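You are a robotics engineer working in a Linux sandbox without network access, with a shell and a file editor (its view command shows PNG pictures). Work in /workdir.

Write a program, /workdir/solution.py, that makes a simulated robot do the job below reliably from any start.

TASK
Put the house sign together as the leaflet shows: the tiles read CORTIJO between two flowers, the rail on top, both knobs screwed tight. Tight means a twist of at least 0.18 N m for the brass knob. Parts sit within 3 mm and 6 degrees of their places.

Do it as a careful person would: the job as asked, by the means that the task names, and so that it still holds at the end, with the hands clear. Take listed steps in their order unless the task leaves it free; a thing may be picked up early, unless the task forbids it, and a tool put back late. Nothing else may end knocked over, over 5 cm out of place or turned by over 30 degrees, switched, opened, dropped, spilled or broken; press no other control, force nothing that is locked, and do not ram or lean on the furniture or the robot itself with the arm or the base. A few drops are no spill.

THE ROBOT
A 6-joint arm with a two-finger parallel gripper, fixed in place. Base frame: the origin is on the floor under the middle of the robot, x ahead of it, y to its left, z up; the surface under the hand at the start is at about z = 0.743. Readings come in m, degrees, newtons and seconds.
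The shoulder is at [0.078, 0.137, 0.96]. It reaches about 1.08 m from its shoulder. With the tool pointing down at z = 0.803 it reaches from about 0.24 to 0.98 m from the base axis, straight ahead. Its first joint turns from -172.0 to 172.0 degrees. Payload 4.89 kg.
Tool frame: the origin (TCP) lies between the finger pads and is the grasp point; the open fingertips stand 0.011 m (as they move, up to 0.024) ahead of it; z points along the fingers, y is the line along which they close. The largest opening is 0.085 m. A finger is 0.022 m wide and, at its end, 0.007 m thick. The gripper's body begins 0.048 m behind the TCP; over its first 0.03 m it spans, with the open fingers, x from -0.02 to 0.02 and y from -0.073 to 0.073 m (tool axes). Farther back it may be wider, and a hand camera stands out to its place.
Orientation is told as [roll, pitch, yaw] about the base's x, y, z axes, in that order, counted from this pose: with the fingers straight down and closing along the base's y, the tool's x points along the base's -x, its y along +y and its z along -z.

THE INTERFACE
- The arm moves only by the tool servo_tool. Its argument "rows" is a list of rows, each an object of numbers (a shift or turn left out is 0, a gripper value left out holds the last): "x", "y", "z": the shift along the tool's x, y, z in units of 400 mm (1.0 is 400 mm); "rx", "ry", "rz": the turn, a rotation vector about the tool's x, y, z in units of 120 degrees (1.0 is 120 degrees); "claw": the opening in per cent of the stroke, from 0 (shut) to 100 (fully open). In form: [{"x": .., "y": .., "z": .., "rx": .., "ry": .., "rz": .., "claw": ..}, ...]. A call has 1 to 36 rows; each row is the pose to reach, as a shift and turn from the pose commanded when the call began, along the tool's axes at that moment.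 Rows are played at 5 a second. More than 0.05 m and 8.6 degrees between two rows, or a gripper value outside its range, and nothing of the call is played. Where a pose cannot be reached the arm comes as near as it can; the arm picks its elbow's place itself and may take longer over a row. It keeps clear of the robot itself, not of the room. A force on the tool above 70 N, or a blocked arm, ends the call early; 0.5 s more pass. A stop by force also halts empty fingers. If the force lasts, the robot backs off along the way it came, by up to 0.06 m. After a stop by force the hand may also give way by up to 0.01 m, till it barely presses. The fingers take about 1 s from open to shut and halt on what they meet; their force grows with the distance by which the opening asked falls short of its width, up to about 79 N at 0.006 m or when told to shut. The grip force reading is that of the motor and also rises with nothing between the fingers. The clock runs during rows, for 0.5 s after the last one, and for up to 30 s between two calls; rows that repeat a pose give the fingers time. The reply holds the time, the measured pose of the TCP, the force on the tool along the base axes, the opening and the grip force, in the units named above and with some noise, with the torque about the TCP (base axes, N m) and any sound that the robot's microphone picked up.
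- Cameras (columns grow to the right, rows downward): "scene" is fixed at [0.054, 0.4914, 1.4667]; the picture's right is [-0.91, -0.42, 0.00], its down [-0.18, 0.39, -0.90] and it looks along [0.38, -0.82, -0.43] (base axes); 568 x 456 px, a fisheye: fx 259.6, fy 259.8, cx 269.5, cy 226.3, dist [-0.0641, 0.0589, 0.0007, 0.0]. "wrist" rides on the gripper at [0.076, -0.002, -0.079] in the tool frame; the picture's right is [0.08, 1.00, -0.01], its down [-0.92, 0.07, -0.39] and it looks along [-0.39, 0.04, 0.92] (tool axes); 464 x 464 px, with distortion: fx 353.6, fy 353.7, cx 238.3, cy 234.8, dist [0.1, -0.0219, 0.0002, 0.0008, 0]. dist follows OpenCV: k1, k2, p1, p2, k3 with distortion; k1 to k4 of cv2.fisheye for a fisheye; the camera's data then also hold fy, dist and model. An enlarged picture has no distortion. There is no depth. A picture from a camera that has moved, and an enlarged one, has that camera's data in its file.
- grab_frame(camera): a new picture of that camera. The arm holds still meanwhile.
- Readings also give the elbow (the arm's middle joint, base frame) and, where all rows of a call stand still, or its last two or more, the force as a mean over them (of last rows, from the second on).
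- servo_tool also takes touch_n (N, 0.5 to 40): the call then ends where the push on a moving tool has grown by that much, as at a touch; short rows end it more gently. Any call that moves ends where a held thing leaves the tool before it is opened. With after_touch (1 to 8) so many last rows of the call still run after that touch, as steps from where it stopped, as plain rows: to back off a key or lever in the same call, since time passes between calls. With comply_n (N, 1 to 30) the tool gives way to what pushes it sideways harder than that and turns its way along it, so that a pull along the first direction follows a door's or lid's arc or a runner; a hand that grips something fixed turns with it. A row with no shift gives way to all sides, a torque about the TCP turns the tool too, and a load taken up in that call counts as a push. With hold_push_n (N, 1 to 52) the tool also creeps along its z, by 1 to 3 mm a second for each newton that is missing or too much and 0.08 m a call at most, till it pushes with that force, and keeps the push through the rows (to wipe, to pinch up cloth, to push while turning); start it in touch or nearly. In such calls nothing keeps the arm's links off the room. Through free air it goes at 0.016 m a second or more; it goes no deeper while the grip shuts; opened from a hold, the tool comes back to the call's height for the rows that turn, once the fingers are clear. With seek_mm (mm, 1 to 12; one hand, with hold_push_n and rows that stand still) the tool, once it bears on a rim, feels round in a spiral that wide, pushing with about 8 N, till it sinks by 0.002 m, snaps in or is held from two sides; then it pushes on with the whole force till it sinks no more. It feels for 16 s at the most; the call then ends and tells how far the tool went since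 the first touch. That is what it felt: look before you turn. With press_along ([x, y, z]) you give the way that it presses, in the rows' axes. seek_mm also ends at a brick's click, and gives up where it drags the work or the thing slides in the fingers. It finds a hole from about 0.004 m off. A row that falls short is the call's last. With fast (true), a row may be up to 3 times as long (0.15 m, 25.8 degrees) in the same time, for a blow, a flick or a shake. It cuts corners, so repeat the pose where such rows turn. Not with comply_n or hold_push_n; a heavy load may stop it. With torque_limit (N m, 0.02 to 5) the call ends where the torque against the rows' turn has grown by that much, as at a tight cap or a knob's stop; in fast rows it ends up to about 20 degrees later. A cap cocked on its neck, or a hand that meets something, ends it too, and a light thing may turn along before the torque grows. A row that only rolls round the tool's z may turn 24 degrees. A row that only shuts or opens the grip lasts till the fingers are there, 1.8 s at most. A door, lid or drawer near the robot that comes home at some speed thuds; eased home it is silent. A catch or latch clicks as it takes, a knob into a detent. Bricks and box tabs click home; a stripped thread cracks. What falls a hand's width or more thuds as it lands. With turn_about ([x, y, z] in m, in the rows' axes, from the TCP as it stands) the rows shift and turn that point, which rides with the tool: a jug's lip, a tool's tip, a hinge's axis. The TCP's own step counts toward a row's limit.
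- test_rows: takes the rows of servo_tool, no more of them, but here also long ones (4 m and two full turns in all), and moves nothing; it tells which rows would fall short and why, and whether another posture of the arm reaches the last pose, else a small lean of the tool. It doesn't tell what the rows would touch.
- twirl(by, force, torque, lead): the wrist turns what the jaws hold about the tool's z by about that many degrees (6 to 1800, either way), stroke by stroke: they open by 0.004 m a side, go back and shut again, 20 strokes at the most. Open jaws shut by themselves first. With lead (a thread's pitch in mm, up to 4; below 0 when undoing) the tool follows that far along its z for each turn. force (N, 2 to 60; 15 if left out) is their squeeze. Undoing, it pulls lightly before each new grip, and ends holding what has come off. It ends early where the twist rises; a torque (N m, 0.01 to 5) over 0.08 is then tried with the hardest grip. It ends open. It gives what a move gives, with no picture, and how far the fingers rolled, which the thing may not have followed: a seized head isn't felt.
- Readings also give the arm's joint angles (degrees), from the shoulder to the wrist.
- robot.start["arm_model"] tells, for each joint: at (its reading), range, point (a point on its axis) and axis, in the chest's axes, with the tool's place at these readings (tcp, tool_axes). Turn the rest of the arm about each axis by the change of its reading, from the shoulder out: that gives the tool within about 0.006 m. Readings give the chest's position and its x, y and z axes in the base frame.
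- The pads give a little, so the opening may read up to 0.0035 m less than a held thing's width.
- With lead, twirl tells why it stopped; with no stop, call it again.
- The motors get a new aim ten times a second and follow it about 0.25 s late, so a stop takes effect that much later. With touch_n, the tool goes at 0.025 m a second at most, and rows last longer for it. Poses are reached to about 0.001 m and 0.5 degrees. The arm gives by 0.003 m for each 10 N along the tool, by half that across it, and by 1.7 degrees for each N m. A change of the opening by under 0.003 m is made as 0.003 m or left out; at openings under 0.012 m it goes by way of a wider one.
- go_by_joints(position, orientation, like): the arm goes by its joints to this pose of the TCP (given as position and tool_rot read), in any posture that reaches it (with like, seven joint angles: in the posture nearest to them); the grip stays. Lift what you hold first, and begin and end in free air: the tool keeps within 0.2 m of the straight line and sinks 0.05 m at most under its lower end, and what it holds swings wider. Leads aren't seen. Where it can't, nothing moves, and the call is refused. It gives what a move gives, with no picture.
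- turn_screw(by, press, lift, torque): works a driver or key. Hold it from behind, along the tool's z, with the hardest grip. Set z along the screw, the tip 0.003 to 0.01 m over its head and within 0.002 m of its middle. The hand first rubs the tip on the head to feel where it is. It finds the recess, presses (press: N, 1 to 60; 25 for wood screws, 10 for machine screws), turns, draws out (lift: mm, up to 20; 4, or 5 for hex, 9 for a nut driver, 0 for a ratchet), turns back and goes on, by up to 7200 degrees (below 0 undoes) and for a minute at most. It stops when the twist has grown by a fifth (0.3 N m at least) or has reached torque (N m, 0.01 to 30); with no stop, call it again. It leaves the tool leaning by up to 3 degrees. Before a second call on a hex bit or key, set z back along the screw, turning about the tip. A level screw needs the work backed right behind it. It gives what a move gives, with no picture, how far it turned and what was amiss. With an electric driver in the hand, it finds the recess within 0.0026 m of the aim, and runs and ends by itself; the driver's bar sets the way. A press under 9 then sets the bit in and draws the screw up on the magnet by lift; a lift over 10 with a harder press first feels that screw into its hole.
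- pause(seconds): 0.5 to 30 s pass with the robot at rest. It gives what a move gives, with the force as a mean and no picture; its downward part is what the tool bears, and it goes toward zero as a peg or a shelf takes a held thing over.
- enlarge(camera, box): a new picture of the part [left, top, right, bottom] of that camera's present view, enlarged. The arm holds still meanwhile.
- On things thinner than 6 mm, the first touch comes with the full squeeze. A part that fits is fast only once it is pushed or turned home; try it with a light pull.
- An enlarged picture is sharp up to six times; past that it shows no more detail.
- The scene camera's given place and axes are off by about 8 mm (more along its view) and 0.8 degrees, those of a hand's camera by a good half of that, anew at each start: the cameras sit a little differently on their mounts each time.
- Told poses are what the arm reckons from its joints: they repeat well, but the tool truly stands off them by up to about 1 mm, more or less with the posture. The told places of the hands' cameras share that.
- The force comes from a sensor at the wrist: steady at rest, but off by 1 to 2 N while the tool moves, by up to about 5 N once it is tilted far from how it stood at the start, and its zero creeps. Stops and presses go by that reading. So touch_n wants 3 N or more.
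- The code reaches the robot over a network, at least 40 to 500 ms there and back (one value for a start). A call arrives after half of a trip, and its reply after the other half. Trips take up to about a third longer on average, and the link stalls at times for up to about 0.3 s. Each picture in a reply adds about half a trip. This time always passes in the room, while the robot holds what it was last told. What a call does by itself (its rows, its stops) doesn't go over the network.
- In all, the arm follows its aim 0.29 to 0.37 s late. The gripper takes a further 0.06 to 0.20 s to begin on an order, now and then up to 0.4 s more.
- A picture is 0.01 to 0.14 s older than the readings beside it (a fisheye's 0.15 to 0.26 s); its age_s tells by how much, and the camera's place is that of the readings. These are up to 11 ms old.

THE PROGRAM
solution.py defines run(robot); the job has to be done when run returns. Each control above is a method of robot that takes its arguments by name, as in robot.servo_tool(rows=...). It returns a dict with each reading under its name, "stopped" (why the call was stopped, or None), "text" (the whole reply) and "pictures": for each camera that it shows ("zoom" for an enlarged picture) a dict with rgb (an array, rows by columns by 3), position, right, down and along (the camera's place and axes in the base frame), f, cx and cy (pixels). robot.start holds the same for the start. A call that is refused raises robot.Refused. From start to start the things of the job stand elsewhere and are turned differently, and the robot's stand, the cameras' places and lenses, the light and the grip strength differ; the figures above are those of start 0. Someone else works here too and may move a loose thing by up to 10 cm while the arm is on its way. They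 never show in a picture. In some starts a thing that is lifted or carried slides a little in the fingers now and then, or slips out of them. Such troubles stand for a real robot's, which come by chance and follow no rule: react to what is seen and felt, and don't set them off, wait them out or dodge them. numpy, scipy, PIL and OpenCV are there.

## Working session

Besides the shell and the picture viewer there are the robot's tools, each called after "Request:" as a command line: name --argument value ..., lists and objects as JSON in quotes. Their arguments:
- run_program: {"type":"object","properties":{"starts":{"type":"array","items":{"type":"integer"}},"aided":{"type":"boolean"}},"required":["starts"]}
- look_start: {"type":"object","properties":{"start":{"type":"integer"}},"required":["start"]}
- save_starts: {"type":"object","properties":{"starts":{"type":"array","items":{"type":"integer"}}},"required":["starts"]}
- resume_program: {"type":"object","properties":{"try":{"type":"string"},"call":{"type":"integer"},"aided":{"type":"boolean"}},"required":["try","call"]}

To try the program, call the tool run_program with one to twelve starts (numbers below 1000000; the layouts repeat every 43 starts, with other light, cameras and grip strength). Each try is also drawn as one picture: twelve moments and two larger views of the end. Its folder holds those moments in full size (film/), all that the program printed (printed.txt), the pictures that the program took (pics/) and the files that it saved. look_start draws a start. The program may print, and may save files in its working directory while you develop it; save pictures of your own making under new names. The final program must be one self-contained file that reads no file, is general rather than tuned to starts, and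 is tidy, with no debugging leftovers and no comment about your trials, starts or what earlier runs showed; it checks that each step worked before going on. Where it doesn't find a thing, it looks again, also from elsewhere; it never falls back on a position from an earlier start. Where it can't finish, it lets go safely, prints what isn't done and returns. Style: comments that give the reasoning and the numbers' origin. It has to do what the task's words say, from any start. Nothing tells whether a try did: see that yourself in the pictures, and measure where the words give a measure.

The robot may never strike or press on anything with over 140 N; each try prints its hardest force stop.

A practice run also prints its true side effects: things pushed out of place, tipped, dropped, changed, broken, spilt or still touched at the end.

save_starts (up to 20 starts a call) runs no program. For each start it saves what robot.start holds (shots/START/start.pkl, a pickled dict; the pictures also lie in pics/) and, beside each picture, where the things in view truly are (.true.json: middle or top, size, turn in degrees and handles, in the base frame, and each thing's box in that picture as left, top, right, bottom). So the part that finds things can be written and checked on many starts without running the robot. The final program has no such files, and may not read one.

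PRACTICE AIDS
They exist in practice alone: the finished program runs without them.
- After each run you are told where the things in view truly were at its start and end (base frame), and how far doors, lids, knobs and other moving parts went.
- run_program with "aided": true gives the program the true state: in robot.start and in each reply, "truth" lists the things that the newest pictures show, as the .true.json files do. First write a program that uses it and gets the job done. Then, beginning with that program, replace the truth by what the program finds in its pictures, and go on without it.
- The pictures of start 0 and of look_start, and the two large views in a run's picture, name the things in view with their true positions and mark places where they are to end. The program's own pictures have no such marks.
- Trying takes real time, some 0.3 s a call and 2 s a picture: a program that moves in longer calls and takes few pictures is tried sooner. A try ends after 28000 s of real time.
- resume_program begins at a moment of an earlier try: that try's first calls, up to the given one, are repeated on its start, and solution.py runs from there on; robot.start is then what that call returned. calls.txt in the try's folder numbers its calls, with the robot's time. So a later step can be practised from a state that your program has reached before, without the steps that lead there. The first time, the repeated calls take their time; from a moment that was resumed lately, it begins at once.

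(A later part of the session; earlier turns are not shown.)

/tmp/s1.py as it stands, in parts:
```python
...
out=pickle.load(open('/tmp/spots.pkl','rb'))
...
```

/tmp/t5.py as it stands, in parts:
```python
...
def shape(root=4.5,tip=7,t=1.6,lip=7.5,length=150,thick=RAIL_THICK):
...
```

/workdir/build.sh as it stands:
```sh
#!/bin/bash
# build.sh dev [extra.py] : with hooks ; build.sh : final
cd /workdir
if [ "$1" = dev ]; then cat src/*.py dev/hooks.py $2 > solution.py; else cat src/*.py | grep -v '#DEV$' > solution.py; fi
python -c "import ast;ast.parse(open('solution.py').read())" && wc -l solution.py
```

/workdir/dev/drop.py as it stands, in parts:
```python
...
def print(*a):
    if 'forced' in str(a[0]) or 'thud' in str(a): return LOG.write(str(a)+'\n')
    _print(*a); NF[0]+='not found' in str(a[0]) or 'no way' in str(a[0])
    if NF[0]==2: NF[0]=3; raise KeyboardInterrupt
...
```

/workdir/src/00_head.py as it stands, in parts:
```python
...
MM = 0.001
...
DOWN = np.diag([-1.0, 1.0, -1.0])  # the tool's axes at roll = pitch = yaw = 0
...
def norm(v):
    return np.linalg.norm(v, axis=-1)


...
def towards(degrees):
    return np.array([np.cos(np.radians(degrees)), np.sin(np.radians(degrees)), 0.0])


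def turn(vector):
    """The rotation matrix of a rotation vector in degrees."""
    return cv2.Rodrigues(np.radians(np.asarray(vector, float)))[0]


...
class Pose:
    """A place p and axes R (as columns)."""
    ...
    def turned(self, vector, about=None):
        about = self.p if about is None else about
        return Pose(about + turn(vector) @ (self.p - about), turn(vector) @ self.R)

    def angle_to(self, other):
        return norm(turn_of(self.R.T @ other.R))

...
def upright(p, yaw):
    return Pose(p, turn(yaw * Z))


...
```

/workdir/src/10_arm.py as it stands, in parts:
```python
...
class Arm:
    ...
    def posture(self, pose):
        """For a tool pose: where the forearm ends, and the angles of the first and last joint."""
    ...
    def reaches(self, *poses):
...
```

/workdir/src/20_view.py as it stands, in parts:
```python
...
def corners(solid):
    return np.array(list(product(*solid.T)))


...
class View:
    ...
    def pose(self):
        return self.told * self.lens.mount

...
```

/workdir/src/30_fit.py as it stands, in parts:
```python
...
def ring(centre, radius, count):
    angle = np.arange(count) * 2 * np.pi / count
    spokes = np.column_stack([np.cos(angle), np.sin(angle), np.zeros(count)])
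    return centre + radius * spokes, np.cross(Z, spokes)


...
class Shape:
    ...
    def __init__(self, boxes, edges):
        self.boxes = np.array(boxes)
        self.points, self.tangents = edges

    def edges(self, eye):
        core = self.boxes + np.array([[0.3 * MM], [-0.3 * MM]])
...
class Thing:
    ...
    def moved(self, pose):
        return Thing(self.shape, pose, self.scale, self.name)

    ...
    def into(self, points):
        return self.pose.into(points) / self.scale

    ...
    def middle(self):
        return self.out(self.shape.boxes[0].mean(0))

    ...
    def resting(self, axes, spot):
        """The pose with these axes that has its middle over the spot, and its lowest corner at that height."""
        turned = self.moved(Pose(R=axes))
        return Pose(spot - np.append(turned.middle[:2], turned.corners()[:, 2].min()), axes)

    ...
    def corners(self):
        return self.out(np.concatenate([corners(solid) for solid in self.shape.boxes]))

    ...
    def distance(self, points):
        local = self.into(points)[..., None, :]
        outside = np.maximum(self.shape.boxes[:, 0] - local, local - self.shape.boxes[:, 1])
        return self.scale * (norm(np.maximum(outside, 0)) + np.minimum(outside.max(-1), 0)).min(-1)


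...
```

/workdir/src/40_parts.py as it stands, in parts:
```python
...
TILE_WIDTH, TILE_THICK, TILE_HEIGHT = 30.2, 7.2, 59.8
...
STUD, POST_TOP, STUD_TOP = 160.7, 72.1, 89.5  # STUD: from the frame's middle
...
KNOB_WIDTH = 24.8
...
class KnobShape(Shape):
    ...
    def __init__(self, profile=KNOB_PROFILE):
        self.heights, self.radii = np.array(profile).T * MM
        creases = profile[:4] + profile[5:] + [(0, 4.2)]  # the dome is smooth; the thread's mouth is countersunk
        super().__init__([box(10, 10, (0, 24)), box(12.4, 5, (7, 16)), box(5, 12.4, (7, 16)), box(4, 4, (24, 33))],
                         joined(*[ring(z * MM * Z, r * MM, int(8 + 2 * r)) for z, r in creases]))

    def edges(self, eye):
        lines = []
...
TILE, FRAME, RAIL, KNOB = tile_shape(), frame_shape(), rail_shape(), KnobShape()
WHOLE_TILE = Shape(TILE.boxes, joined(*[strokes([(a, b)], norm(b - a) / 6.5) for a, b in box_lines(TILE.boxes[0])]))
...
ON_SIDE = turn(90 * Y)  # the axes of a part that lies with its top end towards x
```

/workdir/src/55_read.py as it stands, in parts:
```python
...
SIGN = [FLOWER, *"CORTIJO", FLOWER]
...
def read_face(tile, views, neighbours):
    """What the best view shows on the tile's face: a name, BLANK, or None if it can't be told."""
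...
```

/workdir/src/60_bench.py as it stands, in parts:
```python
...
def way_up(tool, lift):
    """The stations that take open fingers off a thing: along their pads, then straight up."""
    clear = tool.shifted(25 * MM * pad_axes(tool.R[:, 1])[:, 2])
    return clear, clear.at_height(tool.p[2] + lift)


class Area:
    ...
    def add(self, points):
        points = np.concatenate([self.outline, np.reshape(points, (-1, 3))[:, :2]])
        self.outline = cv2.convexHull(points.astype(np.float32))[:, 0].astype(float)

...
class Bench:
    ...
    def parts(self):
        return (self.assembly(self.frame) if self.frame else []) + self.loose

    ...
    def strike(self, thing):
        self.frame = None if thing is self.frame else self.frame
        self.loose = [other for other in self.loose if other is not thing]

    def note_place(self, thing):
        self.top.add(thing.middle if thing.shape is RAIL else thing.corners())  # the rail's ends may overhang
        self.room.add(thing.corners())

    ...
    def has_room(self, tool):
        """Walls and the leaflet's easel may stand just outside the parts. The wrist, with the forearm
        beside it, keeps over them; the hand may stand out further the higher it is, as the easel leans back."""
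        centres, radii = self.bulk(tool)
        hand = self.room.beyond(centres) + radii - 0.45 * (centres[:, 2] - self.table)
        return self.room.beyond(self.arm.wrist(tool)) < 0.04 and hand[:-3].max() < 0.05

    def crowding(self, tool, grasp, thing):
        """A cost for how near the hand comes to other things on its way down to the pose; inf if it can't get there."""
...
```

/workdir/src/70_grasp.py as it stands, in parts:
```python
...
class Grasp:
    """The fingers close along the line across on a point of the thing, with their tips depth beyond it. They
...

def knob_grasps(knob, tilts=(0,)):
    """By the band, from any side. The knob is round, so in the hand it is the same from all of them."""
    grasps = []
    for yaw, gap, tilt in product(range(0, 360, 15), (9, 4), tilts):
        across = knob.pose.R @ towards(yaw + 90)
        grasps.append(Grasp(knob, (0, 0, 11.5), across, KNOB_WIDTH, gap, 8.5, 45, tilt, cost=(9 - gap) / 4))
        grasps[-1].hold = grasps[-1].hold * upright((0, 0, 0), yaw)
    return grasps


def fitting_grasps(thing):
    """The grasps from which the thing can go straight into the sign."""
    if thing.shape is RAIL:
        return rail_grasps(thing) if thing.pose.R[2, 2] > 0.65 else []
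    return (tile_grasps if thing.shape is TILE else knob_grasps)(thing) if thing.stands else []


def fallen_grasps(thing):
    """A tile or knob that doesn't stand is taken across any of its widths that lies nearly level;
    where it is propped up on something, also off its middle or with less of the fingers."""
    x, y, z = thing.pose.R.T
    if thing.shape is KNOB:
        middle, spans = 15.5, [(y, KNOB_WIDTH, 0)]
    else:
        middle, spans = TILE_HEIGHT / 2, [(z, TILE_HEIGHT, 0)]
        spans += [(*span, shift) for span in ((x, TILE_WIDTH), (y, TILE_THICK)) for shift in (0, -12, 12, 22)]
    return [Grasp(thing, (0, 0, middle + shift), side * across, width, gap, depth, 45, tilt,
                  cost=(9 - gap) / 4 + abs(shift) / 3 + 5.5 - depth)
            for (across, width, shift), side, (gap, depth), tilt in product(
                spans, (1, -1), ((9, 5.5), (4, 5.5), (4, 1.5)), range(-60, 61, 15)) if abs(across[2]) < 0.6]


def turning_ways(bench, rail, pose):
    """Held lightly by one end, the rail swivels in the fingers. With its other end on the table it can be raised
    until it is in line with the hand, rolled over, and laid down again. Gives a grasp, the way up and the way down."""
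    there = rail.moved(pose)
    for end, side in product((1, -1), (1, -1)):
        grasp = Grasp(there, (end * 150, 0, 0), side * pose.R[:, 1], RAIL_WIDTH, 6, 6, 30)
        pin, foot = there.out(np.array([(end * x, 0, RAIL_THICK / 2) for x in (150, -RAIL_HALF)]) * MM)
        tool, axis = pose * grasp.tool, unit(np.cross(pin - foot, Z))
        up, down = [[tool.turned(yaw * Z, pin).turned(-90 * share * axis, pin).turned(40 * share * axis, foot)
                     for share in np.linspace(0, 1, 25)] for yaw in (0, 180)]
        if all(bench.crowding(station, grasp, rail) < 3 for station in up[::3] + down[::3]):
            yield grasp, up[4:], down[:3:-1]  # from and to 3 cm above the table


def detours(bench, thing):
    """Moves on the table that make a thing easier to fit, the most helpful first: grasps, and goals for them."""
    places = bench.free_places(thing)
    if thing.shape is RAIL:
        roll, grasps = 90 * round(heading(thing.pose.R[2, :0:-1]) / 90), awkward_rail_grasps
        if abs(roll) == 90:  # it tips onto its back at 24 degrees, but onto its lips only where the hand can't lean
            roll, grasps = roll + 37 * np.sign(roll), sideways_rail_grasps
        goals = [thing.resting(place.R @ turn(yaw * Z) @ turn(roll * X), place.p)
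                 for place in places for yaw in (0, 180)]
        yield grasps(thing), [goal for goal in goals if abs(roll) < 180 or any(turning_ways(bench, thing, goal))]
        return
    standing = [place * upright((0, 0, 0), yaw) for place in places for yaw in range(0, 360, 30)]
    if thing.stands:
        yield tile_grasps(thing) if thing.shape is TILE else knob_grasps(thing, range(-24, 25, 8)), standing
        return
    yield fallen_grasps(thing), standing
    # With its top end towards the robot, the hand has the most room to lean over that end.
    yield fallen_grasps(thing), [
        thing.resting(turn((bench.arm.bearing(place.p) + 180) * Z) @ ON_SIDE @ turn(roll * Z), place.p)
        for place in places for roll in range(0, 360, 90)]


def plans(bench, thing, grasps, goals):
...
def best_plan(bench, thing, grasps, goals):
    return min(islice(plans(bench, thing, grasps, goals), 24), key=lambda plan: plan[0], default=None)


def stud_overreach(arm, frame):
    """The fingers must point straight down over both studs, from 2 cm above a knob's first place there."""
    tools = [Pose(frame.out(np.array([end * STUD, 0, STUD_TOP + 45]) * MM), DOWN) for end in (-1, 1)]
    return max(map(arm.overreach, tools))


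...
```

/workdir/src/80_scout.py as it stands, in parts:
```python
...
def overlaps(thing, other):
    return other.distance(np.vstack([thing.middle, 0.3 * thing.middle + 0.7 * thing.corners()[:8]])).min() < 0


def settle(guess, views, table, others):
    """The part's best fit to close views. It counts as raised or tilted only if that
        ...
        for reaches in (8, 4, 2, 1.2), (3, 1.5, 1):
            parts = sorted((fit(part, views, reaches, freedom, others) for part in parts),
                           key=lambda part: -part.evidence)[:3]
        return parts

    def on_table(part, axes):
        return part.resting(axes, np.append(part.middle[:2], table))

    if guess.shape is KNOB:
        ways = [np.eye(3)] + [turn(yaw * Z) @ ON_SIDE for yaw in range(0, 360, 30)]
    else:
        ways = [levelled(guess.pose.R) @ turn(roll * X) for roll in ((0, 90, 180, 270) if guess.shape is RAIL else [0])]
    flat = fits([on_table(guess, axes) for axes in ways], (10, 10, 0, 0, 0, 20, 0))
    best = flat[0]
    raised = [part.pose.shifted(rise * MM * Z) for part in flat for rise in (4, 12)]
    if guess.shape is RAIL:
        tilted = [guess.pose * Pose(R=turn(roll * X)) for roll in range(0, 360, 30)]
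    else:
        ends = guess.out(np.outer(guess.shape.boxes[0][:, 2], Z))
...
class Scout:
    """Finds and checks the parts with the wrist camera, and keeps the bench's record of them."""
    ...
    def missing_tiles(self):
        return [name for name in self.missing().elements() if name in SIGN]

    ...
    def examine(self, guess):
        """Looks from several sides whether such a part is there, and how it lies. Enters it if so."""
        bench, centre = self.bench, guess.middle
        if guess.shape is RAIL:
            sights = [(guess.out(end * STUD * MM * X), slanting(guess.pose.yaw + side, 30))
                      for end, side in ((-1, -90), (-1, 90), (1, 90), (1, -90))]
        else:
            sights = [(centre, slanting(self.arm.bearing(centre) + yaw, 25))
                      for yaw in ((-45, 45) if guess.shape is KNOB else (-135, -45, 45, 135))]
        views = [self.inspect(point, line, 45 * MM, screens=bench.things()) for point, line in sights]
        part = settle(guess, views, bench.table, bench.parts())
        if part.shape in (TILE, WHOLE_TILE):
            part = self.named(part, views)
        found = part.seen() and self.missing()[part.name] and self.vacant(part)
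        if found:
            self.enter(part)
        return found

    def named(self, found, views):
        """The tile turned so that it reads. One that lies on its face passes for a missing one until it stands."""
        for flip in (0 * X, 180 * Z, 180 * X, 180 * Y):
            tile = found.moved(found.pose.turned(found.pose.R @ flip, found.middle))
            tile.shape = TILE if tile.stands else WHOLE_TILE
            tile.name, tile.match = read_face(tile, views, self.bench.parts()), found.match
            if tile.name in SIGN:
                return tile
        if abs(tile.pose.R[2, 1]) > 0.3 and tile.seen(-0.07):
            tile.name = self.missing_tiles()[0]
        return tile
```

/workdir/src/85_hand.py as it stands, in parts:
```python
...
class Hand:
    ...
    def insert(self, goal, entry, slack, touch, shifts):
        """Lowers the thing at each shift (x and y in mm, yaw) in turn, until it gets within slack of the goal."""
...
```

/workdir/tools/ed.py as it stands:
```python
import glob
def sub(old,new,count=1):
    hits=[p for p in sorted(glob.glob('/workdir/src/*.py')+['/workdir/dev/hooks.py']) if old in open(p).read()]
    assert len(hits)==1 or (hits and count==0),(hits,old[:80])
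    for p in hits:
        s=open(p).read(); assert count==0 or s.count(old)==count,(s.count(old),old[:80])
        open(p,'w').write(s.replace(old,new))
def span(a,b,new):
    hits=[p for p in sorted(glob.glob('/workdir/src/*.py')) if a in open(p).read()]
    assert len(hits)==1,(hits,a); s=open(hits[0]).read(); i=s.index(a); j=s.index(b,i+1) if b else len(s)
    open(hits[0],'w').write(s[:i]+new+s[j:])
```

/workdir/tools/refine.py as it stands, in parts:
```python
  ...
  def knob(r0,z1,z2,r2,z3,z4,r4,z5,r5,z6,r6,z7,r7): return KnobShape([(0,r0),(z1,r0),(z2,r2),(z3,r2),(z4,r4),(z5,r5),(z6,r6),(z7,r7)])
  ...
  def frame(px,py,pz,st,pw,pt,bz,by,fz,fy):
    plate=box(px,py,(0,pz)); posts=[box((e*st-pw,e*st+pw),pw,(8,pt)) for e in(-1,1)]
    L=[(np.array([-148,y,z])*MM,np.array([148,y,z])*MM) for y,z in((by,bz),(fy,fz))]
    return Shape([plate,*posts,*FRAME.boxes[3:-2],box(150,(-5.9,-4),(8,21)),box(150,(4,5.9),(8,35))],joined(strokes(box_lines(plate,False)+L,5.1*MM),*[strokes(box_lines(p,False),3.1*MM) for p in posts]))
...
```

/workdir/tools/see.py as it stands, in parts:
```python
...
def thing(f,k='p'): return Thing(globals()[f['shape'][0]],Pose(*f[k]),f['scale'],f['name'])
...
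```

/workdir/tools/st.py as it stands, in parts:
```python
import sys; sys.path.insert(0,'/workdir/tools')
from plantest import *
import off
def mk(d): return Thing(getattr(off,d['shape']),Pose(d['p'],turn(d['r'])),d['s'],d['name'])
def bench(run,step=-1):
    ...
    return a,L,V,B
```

```bash
cd /workdir && cp -r src /tmp/src_before8 && python - <<'E'
import sys; sys.path.insert(0,'tools')
from ed import *
sub('''        self.boxes = np.array(boxes)
        self.points, self.tangents = edges
''','''        self.boxes = np.array(boxes)
        self.corners = np.concatenate([corners(solid) for solid in self.boxes])
        self.points, self.tangents = edges
''')
sub('''        return self.out(np.concatenate([corners(solid) for solid in self.shape.boxes]))''','''        return self.out(self.shape.corners)''')
sub('''int(8 + 2 * r)) for z, r in creases]))
''','''int(8 + 2 * r)) for z, r in creases]))
        self.corners = np.concatenate([ring(z * Z, r, 16)[0] for z, r in zip(self.heights, self.radii)])
''')
sub('''    return other.distance(np.vstack([thing.middle, 0.3 * thing.middle + 0.7 * thing.corners()[:8]])).min() < 0''',
'''    core = 0.3 * thing.middle + 0.7 * thing.out(corners(thing.shape.boxes[0]))
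    return other.distance(np.vstack([thing.middle, core])).min() < 0''')
sub('''    if guess.shape is KNOB:
        ways = [np.eye(3)] + [turn(yaw * Z) @ ON_SIDE for yaw in range(0, 360, 30)]
''','''    if guess.shape is KNOB:  # on its foot, its tip, its band, or its dome and finial
        ways = [np.eye(3), turn(180 * Y)]
        ways += [turn(yaw * Z) @ turn(pitch * Y) for yaw in range(0, 360, 30) for pitch in (90, 122)]
''')
sub('''        middle, spans = 15.5, [(y, KNOB_WIDTH, 0)]''','''        middle, spans = 15.5, [(across, KNOB_WIDTH, 0) for across in (x, y)]''')
span('def knob_grasps','def fitting_grasps','''def knob_grasps(knob, tilts=(0,)):
    """By the band, from any side; at the end of the arm's reach with less of a lift.
    The knob is round, so in the hand it is the same from all sides."""
    grasps = []
    for yaw, (gap, lift, cost), tilt in product(range(0, 360, 15), ((9, 45, 0), (4, 45, 1.25), (9, 20, 2.5)), tilts):
        across = knob.pose.R @ towards(yaw + 90)
        grasps.append(Grasp(knob, (0, 0, 11.5), across, KNOB_WIDTH, gap, 8.5, lift, tilt, cost=cost))
        grasps[-1].hold = grasps[-1].hold * upright((0, 0, 0), yaw)
    return grasps


''')
sub('''    """The fingers must point straight down over both studs, from 2 cm above a knob's first place there."""
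    tools = [Pose(frame.out(np.array([end * STUD, 0, STUD_TOP + 45]) * MM), DOWN) for end in (-1, 1)]''',
'''    """The fingers must point straight down over both studs, from 3 cm above a knob's first place there."""
    tools = [Pose(frame.out(np.array([end * STUD, 0, STUD_TOP + 52]) * MM), DOWN) for end in (-1, 1)]''')
E
cat > /tmp/k2.py <<'E'
import sys; sys.path.insert(0,'/workdir/tools')
from st import *
import glob
runs=sorted(r.split('/')[1] for r in glob.glob('runs/0*/shots.pkl') if r[5:8] in sys.argv[1].split(','))
for run in runs:
    try: a,L,V,B=bench(run,-1)
    except Exception as e: print(run,e); continue
    seen=set(); out=[]
    for f in L.D['fits']:
        k=tuple(f['views'])
        if f['shape']==['KNOB'] and len(k)==2 and V[k[0]].tag=='examine' and k not in seen and len(seen)<9:
            seen.add(k); g=Thing(KNOB,Pose(*f['p0']),f['scale'],'knob'); vs=[V[i] for i in k]
            t=settle(g,vs,B.table,[]); m=t.match
            old=max((h for h in L.D['fits'] if tuple(h['views'])==k),key=lambda h:h['match'])
            tr=[u['tilt'] for u in vs[0].truth or [] if 'knob' in u['name'] and norm(np.array(u['centre'][:2])-t.middle[:2])<0.02]
            p=np.degrees(np.arccos(np.clip(t.pose.R[2,2],-1,1))); po=np.degrees(np.arccos(np.clip(old['p'][1][2,2],-1,1)))
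            out.append('%d:%.0f/%.2f(%.0f/%.2f%s)%s'%(k[0],p,m,po,old['match'],' T%.0f'%tr[0] if tr else '','***' if (abs(p-po)>10 and max(m,old['match'])>0.54) else ''))
    print(run,' '.join(out),flush=True)
E
(python /tmp/k2.py 044 > /tmp/o1 2>&1 & python /tmp/k2.py 027,025 > /tmp/o2 2>&1; wait); cat /tmp/o1 /tmp/o2
```

```text
044_start34 31:0/0.89(0/0.90) 33:0/0.88(0/0.90)
044_start35 31:0/0.79(0/0.86) 33:90/0.90(90/0.92) 101:90/0.81(90/0.86) 105:0/0.80(0/0.90)
044_start37 31:0/0.81(0/0.90) 33:90/0.90(90/0.91) 99:90/0.73(90/0.74) 103:0/0.83(0/0.83)
044_start38 31:0/0.87(0/0.91) 33:90/0.82(90/0.83) 98:90/0.91(90/0.91) 102:0/0.82(0/0.88)
044_start39 31:0/0.92(0/0.92) 33:90/0.90(90/0.90) 97:0/0.87(0/0.88)
044_start60201 31:0/0.81(0/0.88) 33:90/0.84(90/0.87) 109:0/0.88(0/0.90) 111:90/0.87(90/0.88) 210:0/0.87(0/0.87) 212:90/0.86(90/0.88) 313:0/0.83(0/0.91) 315:90/0.87(90/0.88) 415:0/0.19(75/0.25)
044_start64504 31:0/0.80(1/0.86) 33:0/0.84(1/0.86)
044_start68807 31:0/0.93(0/0.93) 33:90/0.87(90/0.88) 98:0/0.87(0/0.90)
044_start73110 31:0/0.86(0/0.90) 33:0/0.88(0/0.88)
044_start77414 42:0/0.90(0/0.91) 44:0/0.75(0/0.79) 109:0/0.22(77/0.25) 116:0/0.87(0/0.90)
044_start81719 31:0/0.90(0/0.90) 33:90/0.90(90/0.91) 100:0/0.26(79/0.33) 107:122/0.88(26/0.62)*** 113:122/0.84(58/0.71)*** 119:180/0.87(2/0.76)*** 142:180/0.82(2/0.73)*** 151:180/0.85(2/0.74)***
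044_start86022 31:0/0.91(0/0.92) 33:0/0.87(0/0.88) 93:0/0.84(0/0.90) 97:0/0.86(0/0.90) 101:0/0.87(0/0.87) 105:0/0.82(0/0.90) 109:0/0.86(0/0.90) 113:0/0.88(0/0.90) 121:0/0.83(0/0.87)
025_start26 31:0/0.93(0/0.93 T0) 33:0/0.80(1/0.81 T0)
025_start27 31:0/0.93(0/0.93 T0) 33:90/0.90(90/0.90 T90) 110:90/0.78(90/0.88 T90) 114:0/0.85(0/0.93 T0)
025_start32 31:0/0.90(0/0.94 T0) 33:90/0.79(89/0.84 T90) 109:0/0.88(0/0.91 T0)
027_start12928 31:90/0.91(90/0.92 T90) 33:90/0.88(90/0.93 T90) 115:0/0.91(0/0.94 T0) 124:90/0.90(90/0.91 T90) 128:0/0.86(0/0.93 T0)
027_start17234 31:0/0.80(0/0.87 T0) 33:0/0.90(0/0.93 T0)
027_start21535 31:0/0.90(0/0.90 T0) 33:90/0.87(90/0.90 T90) 101:90/0.80(90/0.84 T90) 106:0/0.14(76/0.19) 113:90/0.86(89/0.86 T90) 119:0/0.89(0/0.90 T0)
027_start25837 31:0/0.83(1/0.89 T0) 33:90/0.92(90/0.93 T90) 99:90/0.81(90/0.88 T90) 103:0/0.80(0/0.92 T0)
027_start30138 31:0/0.73(0/0.73 T0) 33:90/0.85(90/0.86 T90) 98:90/0.76(90/0.80 T90) 102:0/0.75(1/0.76 T0)
027_start34439 31:0/0.76(0/0.87 T0) 33:90/0.82(91/0.82 T90) 99:0/0.70(1/0.74 T0)
027_start38709 31:0/0.92(0/0.92 T0) 33:90/0.88(90/0.88 T90) 100:0/0.87(0/0.94 T0)
027_start43030 31:90/0.83(90/0.85 T90) 33:90/0.84(90/0.84 T90) 95:0/0.88(0/0.92 T0) 104:90/0.74(90/0.75 T90) 108:0/0.87(0/0.88 T0)
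027_start4323 31:0/0.84(0/0.88 T0) 33:90/0.80(90/0.87 T90) 103:0/0.80(0/0.87 T0)
027_start47316 31:0/0.86(1/0.92 T0) 33:90/0.89(90/0.93 T90) 103:90/0.80(90/0.87 T90) 107:0/0.91(0/0.94 T0)
027_start51613 31:0/0.89(0/0.89 T0) 33:90/0.86(90/0.86 T90) 99:90/0.85(90/0.89 T90) 103:0/0.90(0/0.91 T0)
027_start8625 40:0/0.80(0/0.89 T0) 42:90/0.80(89/0.85 T90) 111:0/0.20(77/0.26) 118:90/0.87(90/0.87 T90) 124:0/0.88(0/0.89 T0)
```

```bash
cd /workdir && python - <<'E'
import sys; sys.path.insert(0,'tools')
from ed import *
span('    def named(self, found, views):',None,'''    def named(self, found, views, guess):
        """The tile turned so that it reads. If its face doesn't show, a tile that has hardly moved keeps its name.
        Any other passes for a missing one that doesn't stand, so that it is moved and read before it is fitted."""
        ways = []
        for flip in (0 * X, 180 * Z, 180 * X, 180 * Y):
            tile = found.moved(found.pose.turned(found.pose.R @ flip, found.middle))
            tile.shape = TILE if tile.stands else WHOLE_TILE
            tile.name, tile.match = read_face(tile, views, self.bench.parts()), found.match
            if tile.name in SIGN:
                return tile
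            ways.append(tile)
        for tile in ways:
            unmoved = tile.pose.angle_to(guess.pose) < 15 and norm(tile.pose.p - guess.pose.p) < 8 * MM
            if unmoved and guess.name in SIGN and tile.name is None:
                tile.name = guess.name
                return tile
        tile = max((way for way in ways if not way.stands), key=lambda way: (way.name is None) + way.pose.R[2, 2] / 3)
        tile.name = self.missing_tiles()[0] if tile.seen(-0.07) else None
        return tile
''')
sub('part = self.named(part, views)','part = self.named(part, views, guess)')
E
cat > /tmp/k3.py <<'E'
import sys; sys.path.insert(0,'/workdir/tools')
from st import *
a,L,V,B=bench('044_start60201','tile 7')
S=Scout(B); J=[t for t in B.loose if t.name=='J'][0]; B.strike(J)
seen=set()
for f in L.D['fits']:
    k=tuple(f['views'])
    if f['shape'] in (['TILE'],['WHOLE_TILE']) and len(k)==4 and all(V[i].tag=='examine' for i in k) and k not in seen and len(seen)<24:
        seen.add(k); g=Thing(globals()[f['shape'][0]],Pose(*f['p0']),f['scale'],f['name']); vs=[V[i] for i in k]
        if k[0]==68: g=J
        t=settle(g,vs,B.table,B.parts()); n=S.named(t,vs,g)
        print(k[0],f['name'],'m %.2f'%t.match,n.name,n.pose.p.round(4).tolist(),n.pose.R[2].round(2),'yaw %.0f'%n.pose.yaw)
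E
python /tmp/k3.py
```

```text
68 J m 0.90 J [0.7125, 0.6718, 0.7402] [-0.    0.13  0.99] yaw 106
79 blank m 0.93 J [0.7126, 0.6718, 0.7404] [-0.    0.13  0.99] yaw 106
83 None m 0.45 None [0.7188, 0.655, 0.7366] [0. 1. 0.] yaw 15
87 None m 0.43 None [0.7186, 0.6554, 0.7366] [0. 1. 0.] yaw 15
116 blank m 0.92 J [0.7127, 0.672, 0.7403] [0.   0.13 0.99] yaw 106
120 None m 0.55 None [0.5733, -0.0708, 0.7366] [-0.  1.  0.] yaw -180
124 None m 0.27 None [0.3235, 0.7865, 0.7366] [0. 1. 0.] yaw -150
135 None m 0.55 None [0.5733, -0.0708, 0.7366] [-0.  1.  0.] yaw -180
139 None m 0.45 None [0.5845, 0.0861, 0.7366] [0. 1. 0.] yaw 0
143 None m 0.36 None [0.5699, 0.0816, 0.7366] [0. 1. 0.] yaw 1
154 None m 0.54 None [0.5733, -0.0708, 0.7366] [0. 1. 0.] yaw -180
158 None m 0.61 None [0.5851, -0.0071, 0.7366] [0. 1. 0.] yaw 0
162 None m 0.60 None [0.5591, -0.0706, 0.7366] [-0.  1.  0.] yaw -180
175 blank m 0.89 J [0.7129, 0.6723, 0.7403] [0.01 0.13 0.99] yaw 106
186 blank m 0.93 J [0.7126, 0.6718, 0.7403] [-0.    0.13  0.99] yaw 106
221 blank m 0.89 J [0.7126, 0.6723, 0.7401] [0.   0.13 0.99] yaw 106
225 None m 0.71 None [0.9776, 0.4277, 0.7962] [-0.  0. -1.] yaw -100
229 None m 0.54 None [0.5732, -0.0707, 0.7366] [-0.  1.  0.] yaw -180
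240 None m 0.55 None [0.5733, -0.0708, 0.7366] [-0.  1.  0.] yaw -180
244 None m 0.60 None [0.5855, -0.0705, 0.7366] [-0.  1.  0.] yaw -179
248 None m 0.43 None [0.5728, 0.1309, 0.7366] [-0.  1.  0.] yaw 0
259 None m 0.55 None [0.5733, -0.0708, 0.7366] [0. 1. 0.] yaw -179
263 None m 0.56 None [0.5731, -0.071, 0.7366] [0. 1. 0.] yaw -180
267 None m 0.59 None [0.5585, -0.0073, 0.7366] [0. 1. 0.] yaw 0
```

```bash
cd /workdir && python tools/mkresume.py 044_start81719 "starting the right" pass; ./build.sh dev /tmp/x.py; tail -2 runs/044_start81719/calls.txt
```

```text
call 296
2263 solution.py
505 1180.8 s servo_tool
506 1181.0 s enlarge
```

Request:
resume_program --try "044_start81719" --call 312 --aided true

```text
start 81719: the program ran to its end; ended at 911 s after 93 calls; force stops 0; side effects: none; picture: runs/045_start81719/film.png
truly, at the start (base frame, m): iron sign frame middle [0.804, 0.369, 0.78], turned -81.0 degrees; flower tile middle [0.578, 0.346, 0.77], turned 74.0 degrees; letter c tile middle [0.565, 0.304, 0.77], turned 73.0 degrees; letter o tile middle [0.541, 0.222, 0.77], turned -107.0 degrees; letter r tile middle [0.553, 0.263, 0.77], turned 75.0 degrees; letter t tile middle [0.504, 0.565, 0.77], turned -79.0 degrees; letter i tile middle [0.485, 0.659, 0.77], turned -78.0 degrees; letter j tile middle [0.513, 0.519, 0.77], turned 102.0 degrees; letter o tile middle [0.452, 0.701, 0.77], turned 110.0 degrees; flower tile middle [0.494, 0.612, 0.77], turned -79.0 degrees; top rail middle [0.628, 0.708, 0.739], turned -77.0 degrees; brass knob middle [0.668, 0.262, 0.749], turned -117.0 degrees; brass knob middle [0.819, 0.083, 0.745], turned -113.0 degrees; short tile holder middle [0.559, 0.284, 0.739], turned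 -106.0 degrees; long tile holder middle [0.494, 0.612, 0.74], turned -79.0 degrees
truly, at the end (base frame, m): iron sign frame middle [0.804, 0.369, 0.78], turned -81.0 degrees; flower tile middle [0.781, 0.512, 0.777], turned -81.0 degrees; letter c tile middle [0.787, 0.476, 0.777], turned -81.0 degrees; letter o tile middle [0.793, 0.44, 0.777], turned -81.0 degrees; letter r tile middle [0.799, 0.405, 0.777], turned -81.0 degrees; letter t tile middle [0.805, 0.368, 0.777], turned -81.0 degrees; letter i tile middle [0.81, 0.332, 0.777], turned -81.0 degrees; letter j tile middle [0.816, 0.297, 0.777], turned -81.0 degrees; letter o tile middle [0.822, 0.262, 0.777], turned -81.0 degrees; flower tile middle [0.828, 0.225, 0.777], turned -81.0 degrees; top rail middle [0.804, 0.369, 0.808], turned -81.0 degrees; brass knob middle [0.776, 0.54, 0.84], turned -44.0 degrees; brass knob middle [0.857, 0.133, 0.743], turned -159.0 degrees; short tile holder middle [0.559, 0.284, 0.739], turned -106.0 degrees; long tile holder middle [0.494, 0.612, 0.74], turned -79.0 degrees
truly, parts that move: kitchen light switch turns from -10 (shut) to 10 (open) degrees: 10 at the start, 10 to 10 on the way, 10 at the end
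Trouble with starting the right knob: the knob isn't where it was.
Trouble with starting the right knob: there is no way to take the knob to its place.
Trouble with starting the right knob: there is no way to take the knob to its place.
Trouble with starting the right knob: there is no way to take the knob to its place.
Trouble with starting the right knob: there is no way to take the knob to its place.
left 3
real 527 pics 45 calls 48
```

Request:
resume_program --try "044_start81719" --call 505 --aided true

```text
start 81719: the program ran to its end; ended at 1783 s after 254 calls; force stops 0; side effects: none; picture: runs/046_start81719/film.png
truly, at the start (base frame, m): iron sign frame middle [0.804, 0.369, 0.78], turned -81.0 degrees; flower tile middle [0.578, 0.346, 0.77], turned 74.0 degrees; letter c tile middle [0.565, 0.304, 0.77], turned 73.0 degrees; letter o tile middle [0.541, 0.222, 0.77], turned -107.0 degrees; letter r tile middle [0.553, 0.263, 0.77], turned 75.0 degrees; letter t tile middle [0.504, 0.565, 0.77], turned -79.0 degrees; letter i tile middle [0.485, 0.659, 0.77], turned -78.0 degrees; letter j tile middle [0.513, 0.519, 0.77], turned 102.0 degrees; letter o tile middle [0.452, 0.701, 0.77], turned 110.0 degrees; flower tile middle [0.494, 0.612, 0.77], turned -79.0 degrees; top rail middle [0.628, 0.708, 0.739], turned -77.0 degrees; brass knob middle [0.668, 0.262, 0.749], turned -117.0 degrees; brass knob middle [0.819, 0.083, 0.745], turned -113.0 degrees; short tile holder middle [0.559, 0.284, 0.739], turned -106.0 degrees; long tile holder middle [0.494, 0.612, 0.74], turned -79.0 degrees
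truly, at the end (base frame, m): iron sign frame middle [0.804, 0.369, 0.78], turned -81.0 degrees; flower tile middle [0.781, 0.512, 0.777], turned -81.0 degrees; letter c tile middle [0.787, 0.476, 0.777], turned -81.0 degrees; letter o tile middle [0.793, 0.44, 0.777], turned -81.0 degrees; letter r tile middle [0.799, 0.405, 0.777], turned -81.0 degrees; letter t tile middle [0.805, 0.368, 0.777], turned -81.0 degrees; letter i tile middle [0.81, 0.333, 0.777], turned -81.0 degrees; letter j tile middle [0.816, 0.297, 0.777], turned -81.0 degrees; letter o tile middle [0.822, 0.262, 0.777], turned -81.0 degrees; flower tile middle [0.828, 0.225, 0.777], turned -81.0 degrees; top rail middle [0.805, 0.369, 0.808], turned -81.0 degrees; brass knob middle [0.776, 0.54, 0.833], turned -172.0 degrees; brass knob middle [0.832, 0.197, 0.833], turned 155.0 degrees; short tile holder middle [0.559, 0.284, 0.739], turned -106.0 degrees
truly, parts that move: kitchen light switch turns from -10 (shut) to 10 (open) degrees: 10 at the start, 10 to 10 on the way, 10 at the end
Trouble with starting the right knob: the knob isn't where it was.
The knobs are tightened to 0.33 and 0.29 N m.
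left 0
real 755 pics 57 calls 197
```

```bash
cd /workdir && grep enter runs/045_start81719/log.txt | cut -c1-170; grep "enter\|picked" runs/046_start81719/log.txt | cut -c1-170; cat > /tmp/k4.py <<'E'
import sys; sys.path.insert(0,'/workdir/tools')
from st import *
a,L,V,B=bench('044_start81719','starting the right')
B.loose=[]
f=[f for f in L.D['fits'] if f['views']==[107,108]][0]
t=settle(Thing(KNOB,Pose(*f['p0']),f['scale'],'knob'),[V[107],V[108]],B.table,B.parts()); B.loose=[t]; B.note_place(t)
print(t.middle,t.pose.R, B.frame.into(t.middle)*1000)
for g in fallen_grasps(t):
    tool=t.pose*g.tool; clear,above=way_up(tool,g.lift)
    print(tool.R[:,2],g.opening,a.reaches(tool,above),B.has_room(tool),'%.1f'%B.crowding(tool,g,t), '%.0f'%a.posture(tool)[2]) if abs(g.cost-round(g.cost*8/15)*15/8)<0.01 else 0
for gr,go in detours(B,t): print(len(gr),len(go),best_plan(B,t,gr,go))
E
python /tmp/k4.py
```

```text
  enter 14 knob [0.8463 0.1229 0.7519] yaw 41.3 up -0.53 m 0.84 | true brass knob [-2.4 -2.8] yaw -159.0 tilt 122 z 0.72
  enter 38 knob [0.8462 0.123  0.7519] yaw 41.4 up -0.53 m 0.85 | true brass knob [-2.5 -2.8] yaw -159.0 tilt 122 z 0.72
  enter 14 knob [0.887  0.1706 0.7519] yaw -63.1 up -0.53 m 0.92 | true brass knob [-2.   3.8] yaw 26.0 tilt 122 z 0.722
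  picked knob x0 g9 z10 w25 t0 l0 look [-0.  -0.3  0. ] [-0.18 -0.   -0.11] m 0.97 w -0.2
  enter 20 knob [0.6863 0.2276 0.7446] yaw -160.5 up 0.00 m 0.89 | true brass knob [5.1 2.3] yaw -70.0 tilt 90 z 0.727
  picked knob x0 g9 z10 w25 t30 l0 look [0.  0.1 0.1] [-0.58  0.    0.  ] m 0.92 w -0.2
  enter 24 knob [0.6761 0.2177 0.7312] yaw -0.0 up 1.00 m 0.84 | true brass knob [0.1 0.7] yaw -124.0 tilt 0 z 0.732
  picked knob x0 g9 z3 w25 t0 l0 look [-0.3 -0.1  0. ] [0. 0. 0.] m 0.96 w -0.2
[0.85 0.13 0.74] [[-0.4  -0.67  0.63]
 [-0.35  0.75  0.56]
 [-0.85  0.   -0.53]] [224.76  10.59  12.72]
[-0.65 -0.58 -0.5 ] 0.044852165765258176 False False inf -18
[-0.53 -0.47 -0.71] 0.044852165765258176 False False inf -26
[-0.37 -0.33 -0.87] 0.044852165765258176 False False inf -32
[-0.19 -0.17 -0.97] 0.044852165765258176 True True inf -38
[ 0. -0. -1.] 0.044852165765258176 True True inf -42
[ 0.19  0.17 -0.97] 0.044852165765258176 True True inf -44
[ 0.37  0.33 -0.87] 0.044852165765258176 True True inf -45
[ 0.53  0.47 -0.71] 0.044852165765258176 True False inf -43
[ 0.65  0.58 -0.5 ] 0.044852165765258176 True False inf -36
[ 0.65  0.58 -0.5 ] 0.044852165765258176 True False inf 144
[ 0.53  0.47 -0.71] 0.044852165765258176 True False inf 137
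[ 0.37  0.33 -0.87] 0.044852165765258176 True True inf 135
[ 0.19  0.17 -0.97] 0.044852165765258176 True True inf 136
[ 0. -0. -1.] 0.044852165765258176 True True inf 138
[-0.19 -0.17 -0.97] 0.044852165765258176 True False inf 142
[-0.37 -0.33 -0.87] 0.044852165765258176 False False inf 148
[-0.53 -0.47 -0.71] 0.044852165765258176 False False inf 154
[-0.65 -0.58 -0.5 ] 0.044852165765258176 False False inf 162
54 72 None
54 24 None
```

```bash
cd /workdir && python - <<'E'
import sys; sys.path.insert(0,'tools')
from ed import *
span('def fallen_grasps','def turning_ways','''def fallen_grasps(thing):
    """A tile that doesn't stand is taken across any of its widths that lies nearly level, a knob across its band.
    In a tight spot less of the fingers will do, off the tile's middle, or aslant on the knob, as it is nearly a ball."""
    x, y, z = thing.pose.R.T
    if thing.shape is KNOB:
        upper = thing.corners()[thing.corners()[:, 2] > thing.middle[2] - 6 * MM]
        lines = {yaw: turn(yaw * Z) @ y for yaw in range(-60, 91, 30)}
        spans = [(line, np.ptp(upper @ line) / thing.scale / MM, 15.5, abs(yaw) / 2) for yaw, line in lines.items()]
    else:
        spans = [(z, TILE_HEIGHT, TILE_HEIGHT / 2, 0)]
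        spans += [(*span, TILE_HEIGHT / 2 + shift, abs(shift) / 3)
                  for span in ((x, TILE_WIDTH), (y, TILE_THICK)) for shift in (0, -12, 12, 22)]
    return [Grasp(thing, (0, 0, height), side * across, width, gap, depth, 45, tilt,
                  cost=cost + (9 - gap) / 4 + 5.5 - depth)
            for (across, width, height, cost), side, (gap, depth), tilt in product(
                spans, (1, -1), ((9, 5.5), (4, 5.5), (4, 1.5)), range(-60, 61, 15)) if abs(across[2]) < 0.6]


''')
sub('''        for place in places for roll in range(0, 360, 90)]
''','''        for place in places for roll in range(0, 360, 90)]
    yield fallen_grasps(thing), [thing.resting(goal.R @ thing.pose.R, goal.p) for goal in standing]  # just as it lies
''')
E
sed -i '/^for g in fallen/,+2d' /tmp/k4.py; sed -i 's/^for gr,go in detours.*/for gr,go in detours(B,t):\n    t0=time.time(); p=best_plan(B,t,gr,go); print(len(gr),len(go),p and (p[0],p[1].width,(t.pose*p[1].tool).R[:,1:].T,(go[p[2]]*p[1].hold.inverse()).R[:,1:].T),time.time()-t0)/' /tmp/k4.py; python /tmp/k4.py; ./build.sh dev /tmp/x.py
```

```text
[0.85 0.13 0.74] [[-0.4  -0.67  0.63]
 [-0.35  0.75  0.56]
 [-0.85  0.   -0.53]] [224.76  10.59  12.72]
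324 72 None 1.1724929809570312
324 24 None 0.8643121719360352
324 72 (np.float64(8.671551862633919), np.float64(0.02685216576525823), array([[ 0.67, -0.75, -0.  ],
       [ 0.37,  0.33, -0.87]]), array([[ 0.67, -0.75, -0.  ],
       [ 0.37,  0.33, -0.87]])) 4.381807565689087
2267 solution.py
```

Request:
resume_program --try "044_start81719" --call 312 --aided true

```text
start 81719: the program ran to its end; ended at 1394 s after 282 calls; force stops 0; side effects: none; picture: runs/047_start81719/film.png
truly, at the start (base frame, m): iron sign frame middle [0.804, 0.369, 0.78], turned -81.0 degrees; flower tile middle [0.578, 0.346, 0.77], turned 74.0 degrees; letter c tile middle [0.565, 0.304, 0.77], turned 73.0 degrees; letter o tile middle [0.541, 0.222, 0.77], turned -107.0 degrees; letter r tile middle [0.553, 0.263, 0.77], turned 75.0 degrees; letter t tile middle [0.504, 0.565, 0.77], turned -79.0 degrees; letter i tile middle [0.485, 0.659, 0.77], turned -78.0 degrees; letter j tile middle [0.513, 0.519, 0.77], turned 102.0 degrees; letter o tile middle [0.452, 0.701, 0.77], turned 110.0 degrees; flower tile middle [0.494, 0.612, 0.77], turned -79.0 degrees; top rail middle [0.628, 0.708, 0.739], turned -77.0 degrees; brass knob middle [0.668, 0.262, 0.749], turned -117.0 degrees; brass knob middle [0.819, 0.083, 0.745], turned -113.0 degrees; short tile holder middle [0.559, 0.284, 0.739], turned -106.0 degrees; long tile holder middle [0.494, 0.612, 0.74], turned -79.0 degrees
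truly, at the end (base frame, m): iron sign frame middle [0.803, 0.368, 0.78], turned -81.0 degrees; flower tile middle [0.78, 0.512, 0.777], turned -81.0 degrees; letter c tile middle [0.786, 0.476, 0.777], turned -81.0 degrees; letter o tile middle [0.792, 0.44, 0.777], turned -81.0 degrees; letter r tile middle [0.798, 0.405, 0.777], turned -81.0 degrees; letter t tile middle [0.804, 0.368, 0.777], turned -81.0 degrees; letter i tile middle [0.809, 0.332, 0.777], turned -81.0 degrees; letter j tile middle [0.815, 0.297, 0.777], turned -81.0 degrees; letter o tile middle [0.821, 0.262, 0.777], turned -81.0 degrees; flower tile middle [0.827, 0.225, 0.777], turned -81.0 degrees; top rail middle [0.804, 0.369, 0.808], turned -81.0 degrees; brass knob middle [0.776, 0.54, 0.833], turned -178.0 degrees; brass knob middle [0.831, 0.197, 0.833], turned -166.0 degrees; short tile holder middle [0.559, 0.284, 0.739], turned -106.0 degrees
truly, parts that move: kitchen light switch turns from -10 (shut) to 10 (open) degrees: 10 at the start, 10 to 10 on the way, 10 at the end
Trouble with starting the right knob: the knob isn't where it was.
The knobs are tightened to 0.30 and 0.39 N m.
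left 0
real 567 pics 61 calls 221
```

```bash
cd /workdir && grep "enter\|picked" runs/047_start81719/log.txt | cut -c1-150; python tools/mkresume.py 044_start86022 "starting the left" pass; ./build.sh dev /tmp/x.py
```

```text
  enter 14 knob [0.8464 0.123  0.7519] yaw 41.4 up -0.53 m 0.86 | true brass knob [-2.4 -2.7] yaw -159.0 tilt 122 z 0.72
  picked knob x0 g4 z10 w25 t-30 l0 look [ 0.3 -0.3 -0.5] [-0.23  0.   -0.14] m 0.91 w -0.2
  enter 20 knob [0.6607 0.1922 0.7519] yaw 39.1 up -0.53 m 0.86 | true brass knob [-2.7 -1.8] yaw -157.0 tilt 122 z 0.72
  picked knob x0 g9 z10 w25 t0 l0 look [ 0.2 -0.5 -0.3] [-0.22 -0.   -0.14] m 0.92 w -0.4
  enter 24 knob [0.6819 0.2022 0.7446] yaw -162.3 up 0.00 m 0.89 | true brass knob [4.5 2.3] yaw -72.0 tilt 90 z 0.73
  picked knob x0 g9 z10 w25 t30 l0 look [0.  0.3 0.3] [ 0.45  0.   -0.  ] m 0.91 w -0.4
  enter 28 knob [0.6698 0.1987 0.7312] yaw 0.0 up 1.00 m 0.87 | true brass knob [-0.2  0.7] yaw -81.0 tilt 0 z 0.732
  picked knob x0 g9 z3 w25 t0 l0 look [-0.1 -0.5  0. ] [0. 0. 0.] m 0.97 w -0.2
call 272
2267 solution.py
```

Request:
resume_program --try "044_start86022" --call 272 --aided true

```text
start 86022: the program ran to its end; ended at 1008 s after 217 calls; force stops 0; side effects: none; picture: runs/048_start86022/film.png
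truly, at the start (base frame, m): iron sign frame middle [0.826, 0.346, 0.785], turned -81.0 degrees; flower tile middle [0.549, 0.549, 0.776], turned 71.0 degrees; letter c tile middle [0.58, 0.093, 0.775], turned -70.0 degrees; letter o tile middle [0.545, 0.131, 0.775], turned 107.0 degrees; letter r tile middle [0.516, 0.461, 0.776], turned 69.0 degrees; letter t tile middle [0.581, 0.638, 0.776], turned 70.0 degrees; letter i tile middle [0.532, 0.505, 0.776], turned -111.0 degrees; letter j tile middle [0.551, 0.174, 0.775], turned 110.0 degrees; letter o tile middle [0.539, 0.588, 0.776], turned -106.0 degrees; top rail middle [0.706, 0.578, 0.744], turned -83.0 degrees; brass knob middle [0.723, 0.193, 0.755], turned -93.0 degrees; brass knob middle [0.8, 0.086, 0.755], turned -41.0 degrees; long tile holder middle [0.549, 0.549, 0.746], turned -110.0 degrees
truly, at the end (base frame, m): iron sign frame middle [0.827, 0.346, 0.785], turned -81.0 degrees; flower tile middle [0.804, 0.488, 0.782], turned -81.0 degrees; letter c tile middle [0.81, 0.452, 0.782], turned -81.0 degrees; letter o tile middle [0.843, 0.24, 0.782], turned -81.0 degrees; letter r tile middle [0.821, 0.381, 0.782], turned -81.0 degrees; letter t tile middle [0.826, 0.346, 0.782], turned -81.0 degrees; letter i tile middle [0.832, 0.31, 0.782], turned -81.0 degrees; letter j tile middle [0.838, 0.275, 0.782], turned -81.0 degrees; letter o tile middle [0.815, 0.417, 0.782], turned -81.0 degrees; flower tile middle [0.849, 0.204, 0.782], turned -81.0 degrees; top rail middle [0.827, 0.346, 0.813], turned -81.0 degrees; brass knob middle [0.8, 0.516, 0.838], turned 97.0 degrees; brass knob middle [0.854, 0.176, 0.838], turned -174.0 degrees; short tile holder middle [0.573, 0.113, 0.745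], turned -70.0 degrees; kitchen light switch middle [0.547, -0.285, 1.178], turned to 10.0 degrees (shut -10.0, open 10.0)
truly, parts that move: kitchen light switch turns from -10 (shut) to 10 (open) degrees: 10 at the start, 10 to 10 on the way, 10 at the end; pantry light switch turns from -10 (shut) to 10 (open) degrees: 10 at the start, 10 to 10 on the way, 10 at the end
The knobs are tightened to 0.29 and 0.30 N m.
left 0
real 695 pics 40 calls 177
```

```bash
cd /workdir && ./build.sh dev; python -c "
import random
random.seed(8)
for L in ([0,2,3,5,6,8,9,11,12,13,15,16],[17,18,20,21,22,23,24,25,26,27,28,29],[30,31,32,33,36,1,4,7,10,14,19,34]):
    print([43*random.randrange(2100,23000)+l for l in L])"
```

```text
2252 solution.py
[409704, 612193, 619203, 268282, 362410, 151970, 210322, 283123, 438956, 803769, 385338, 654906]
[132973, 737210, 777073, 728785, 640507, 787740, 897864, 361182, 657711, 216489, 773813, 420268]
[118495, 466194, 823267, 664727, 758642, 624404, 250522, 454302, 227179, 179195, 634699, 964137]
```

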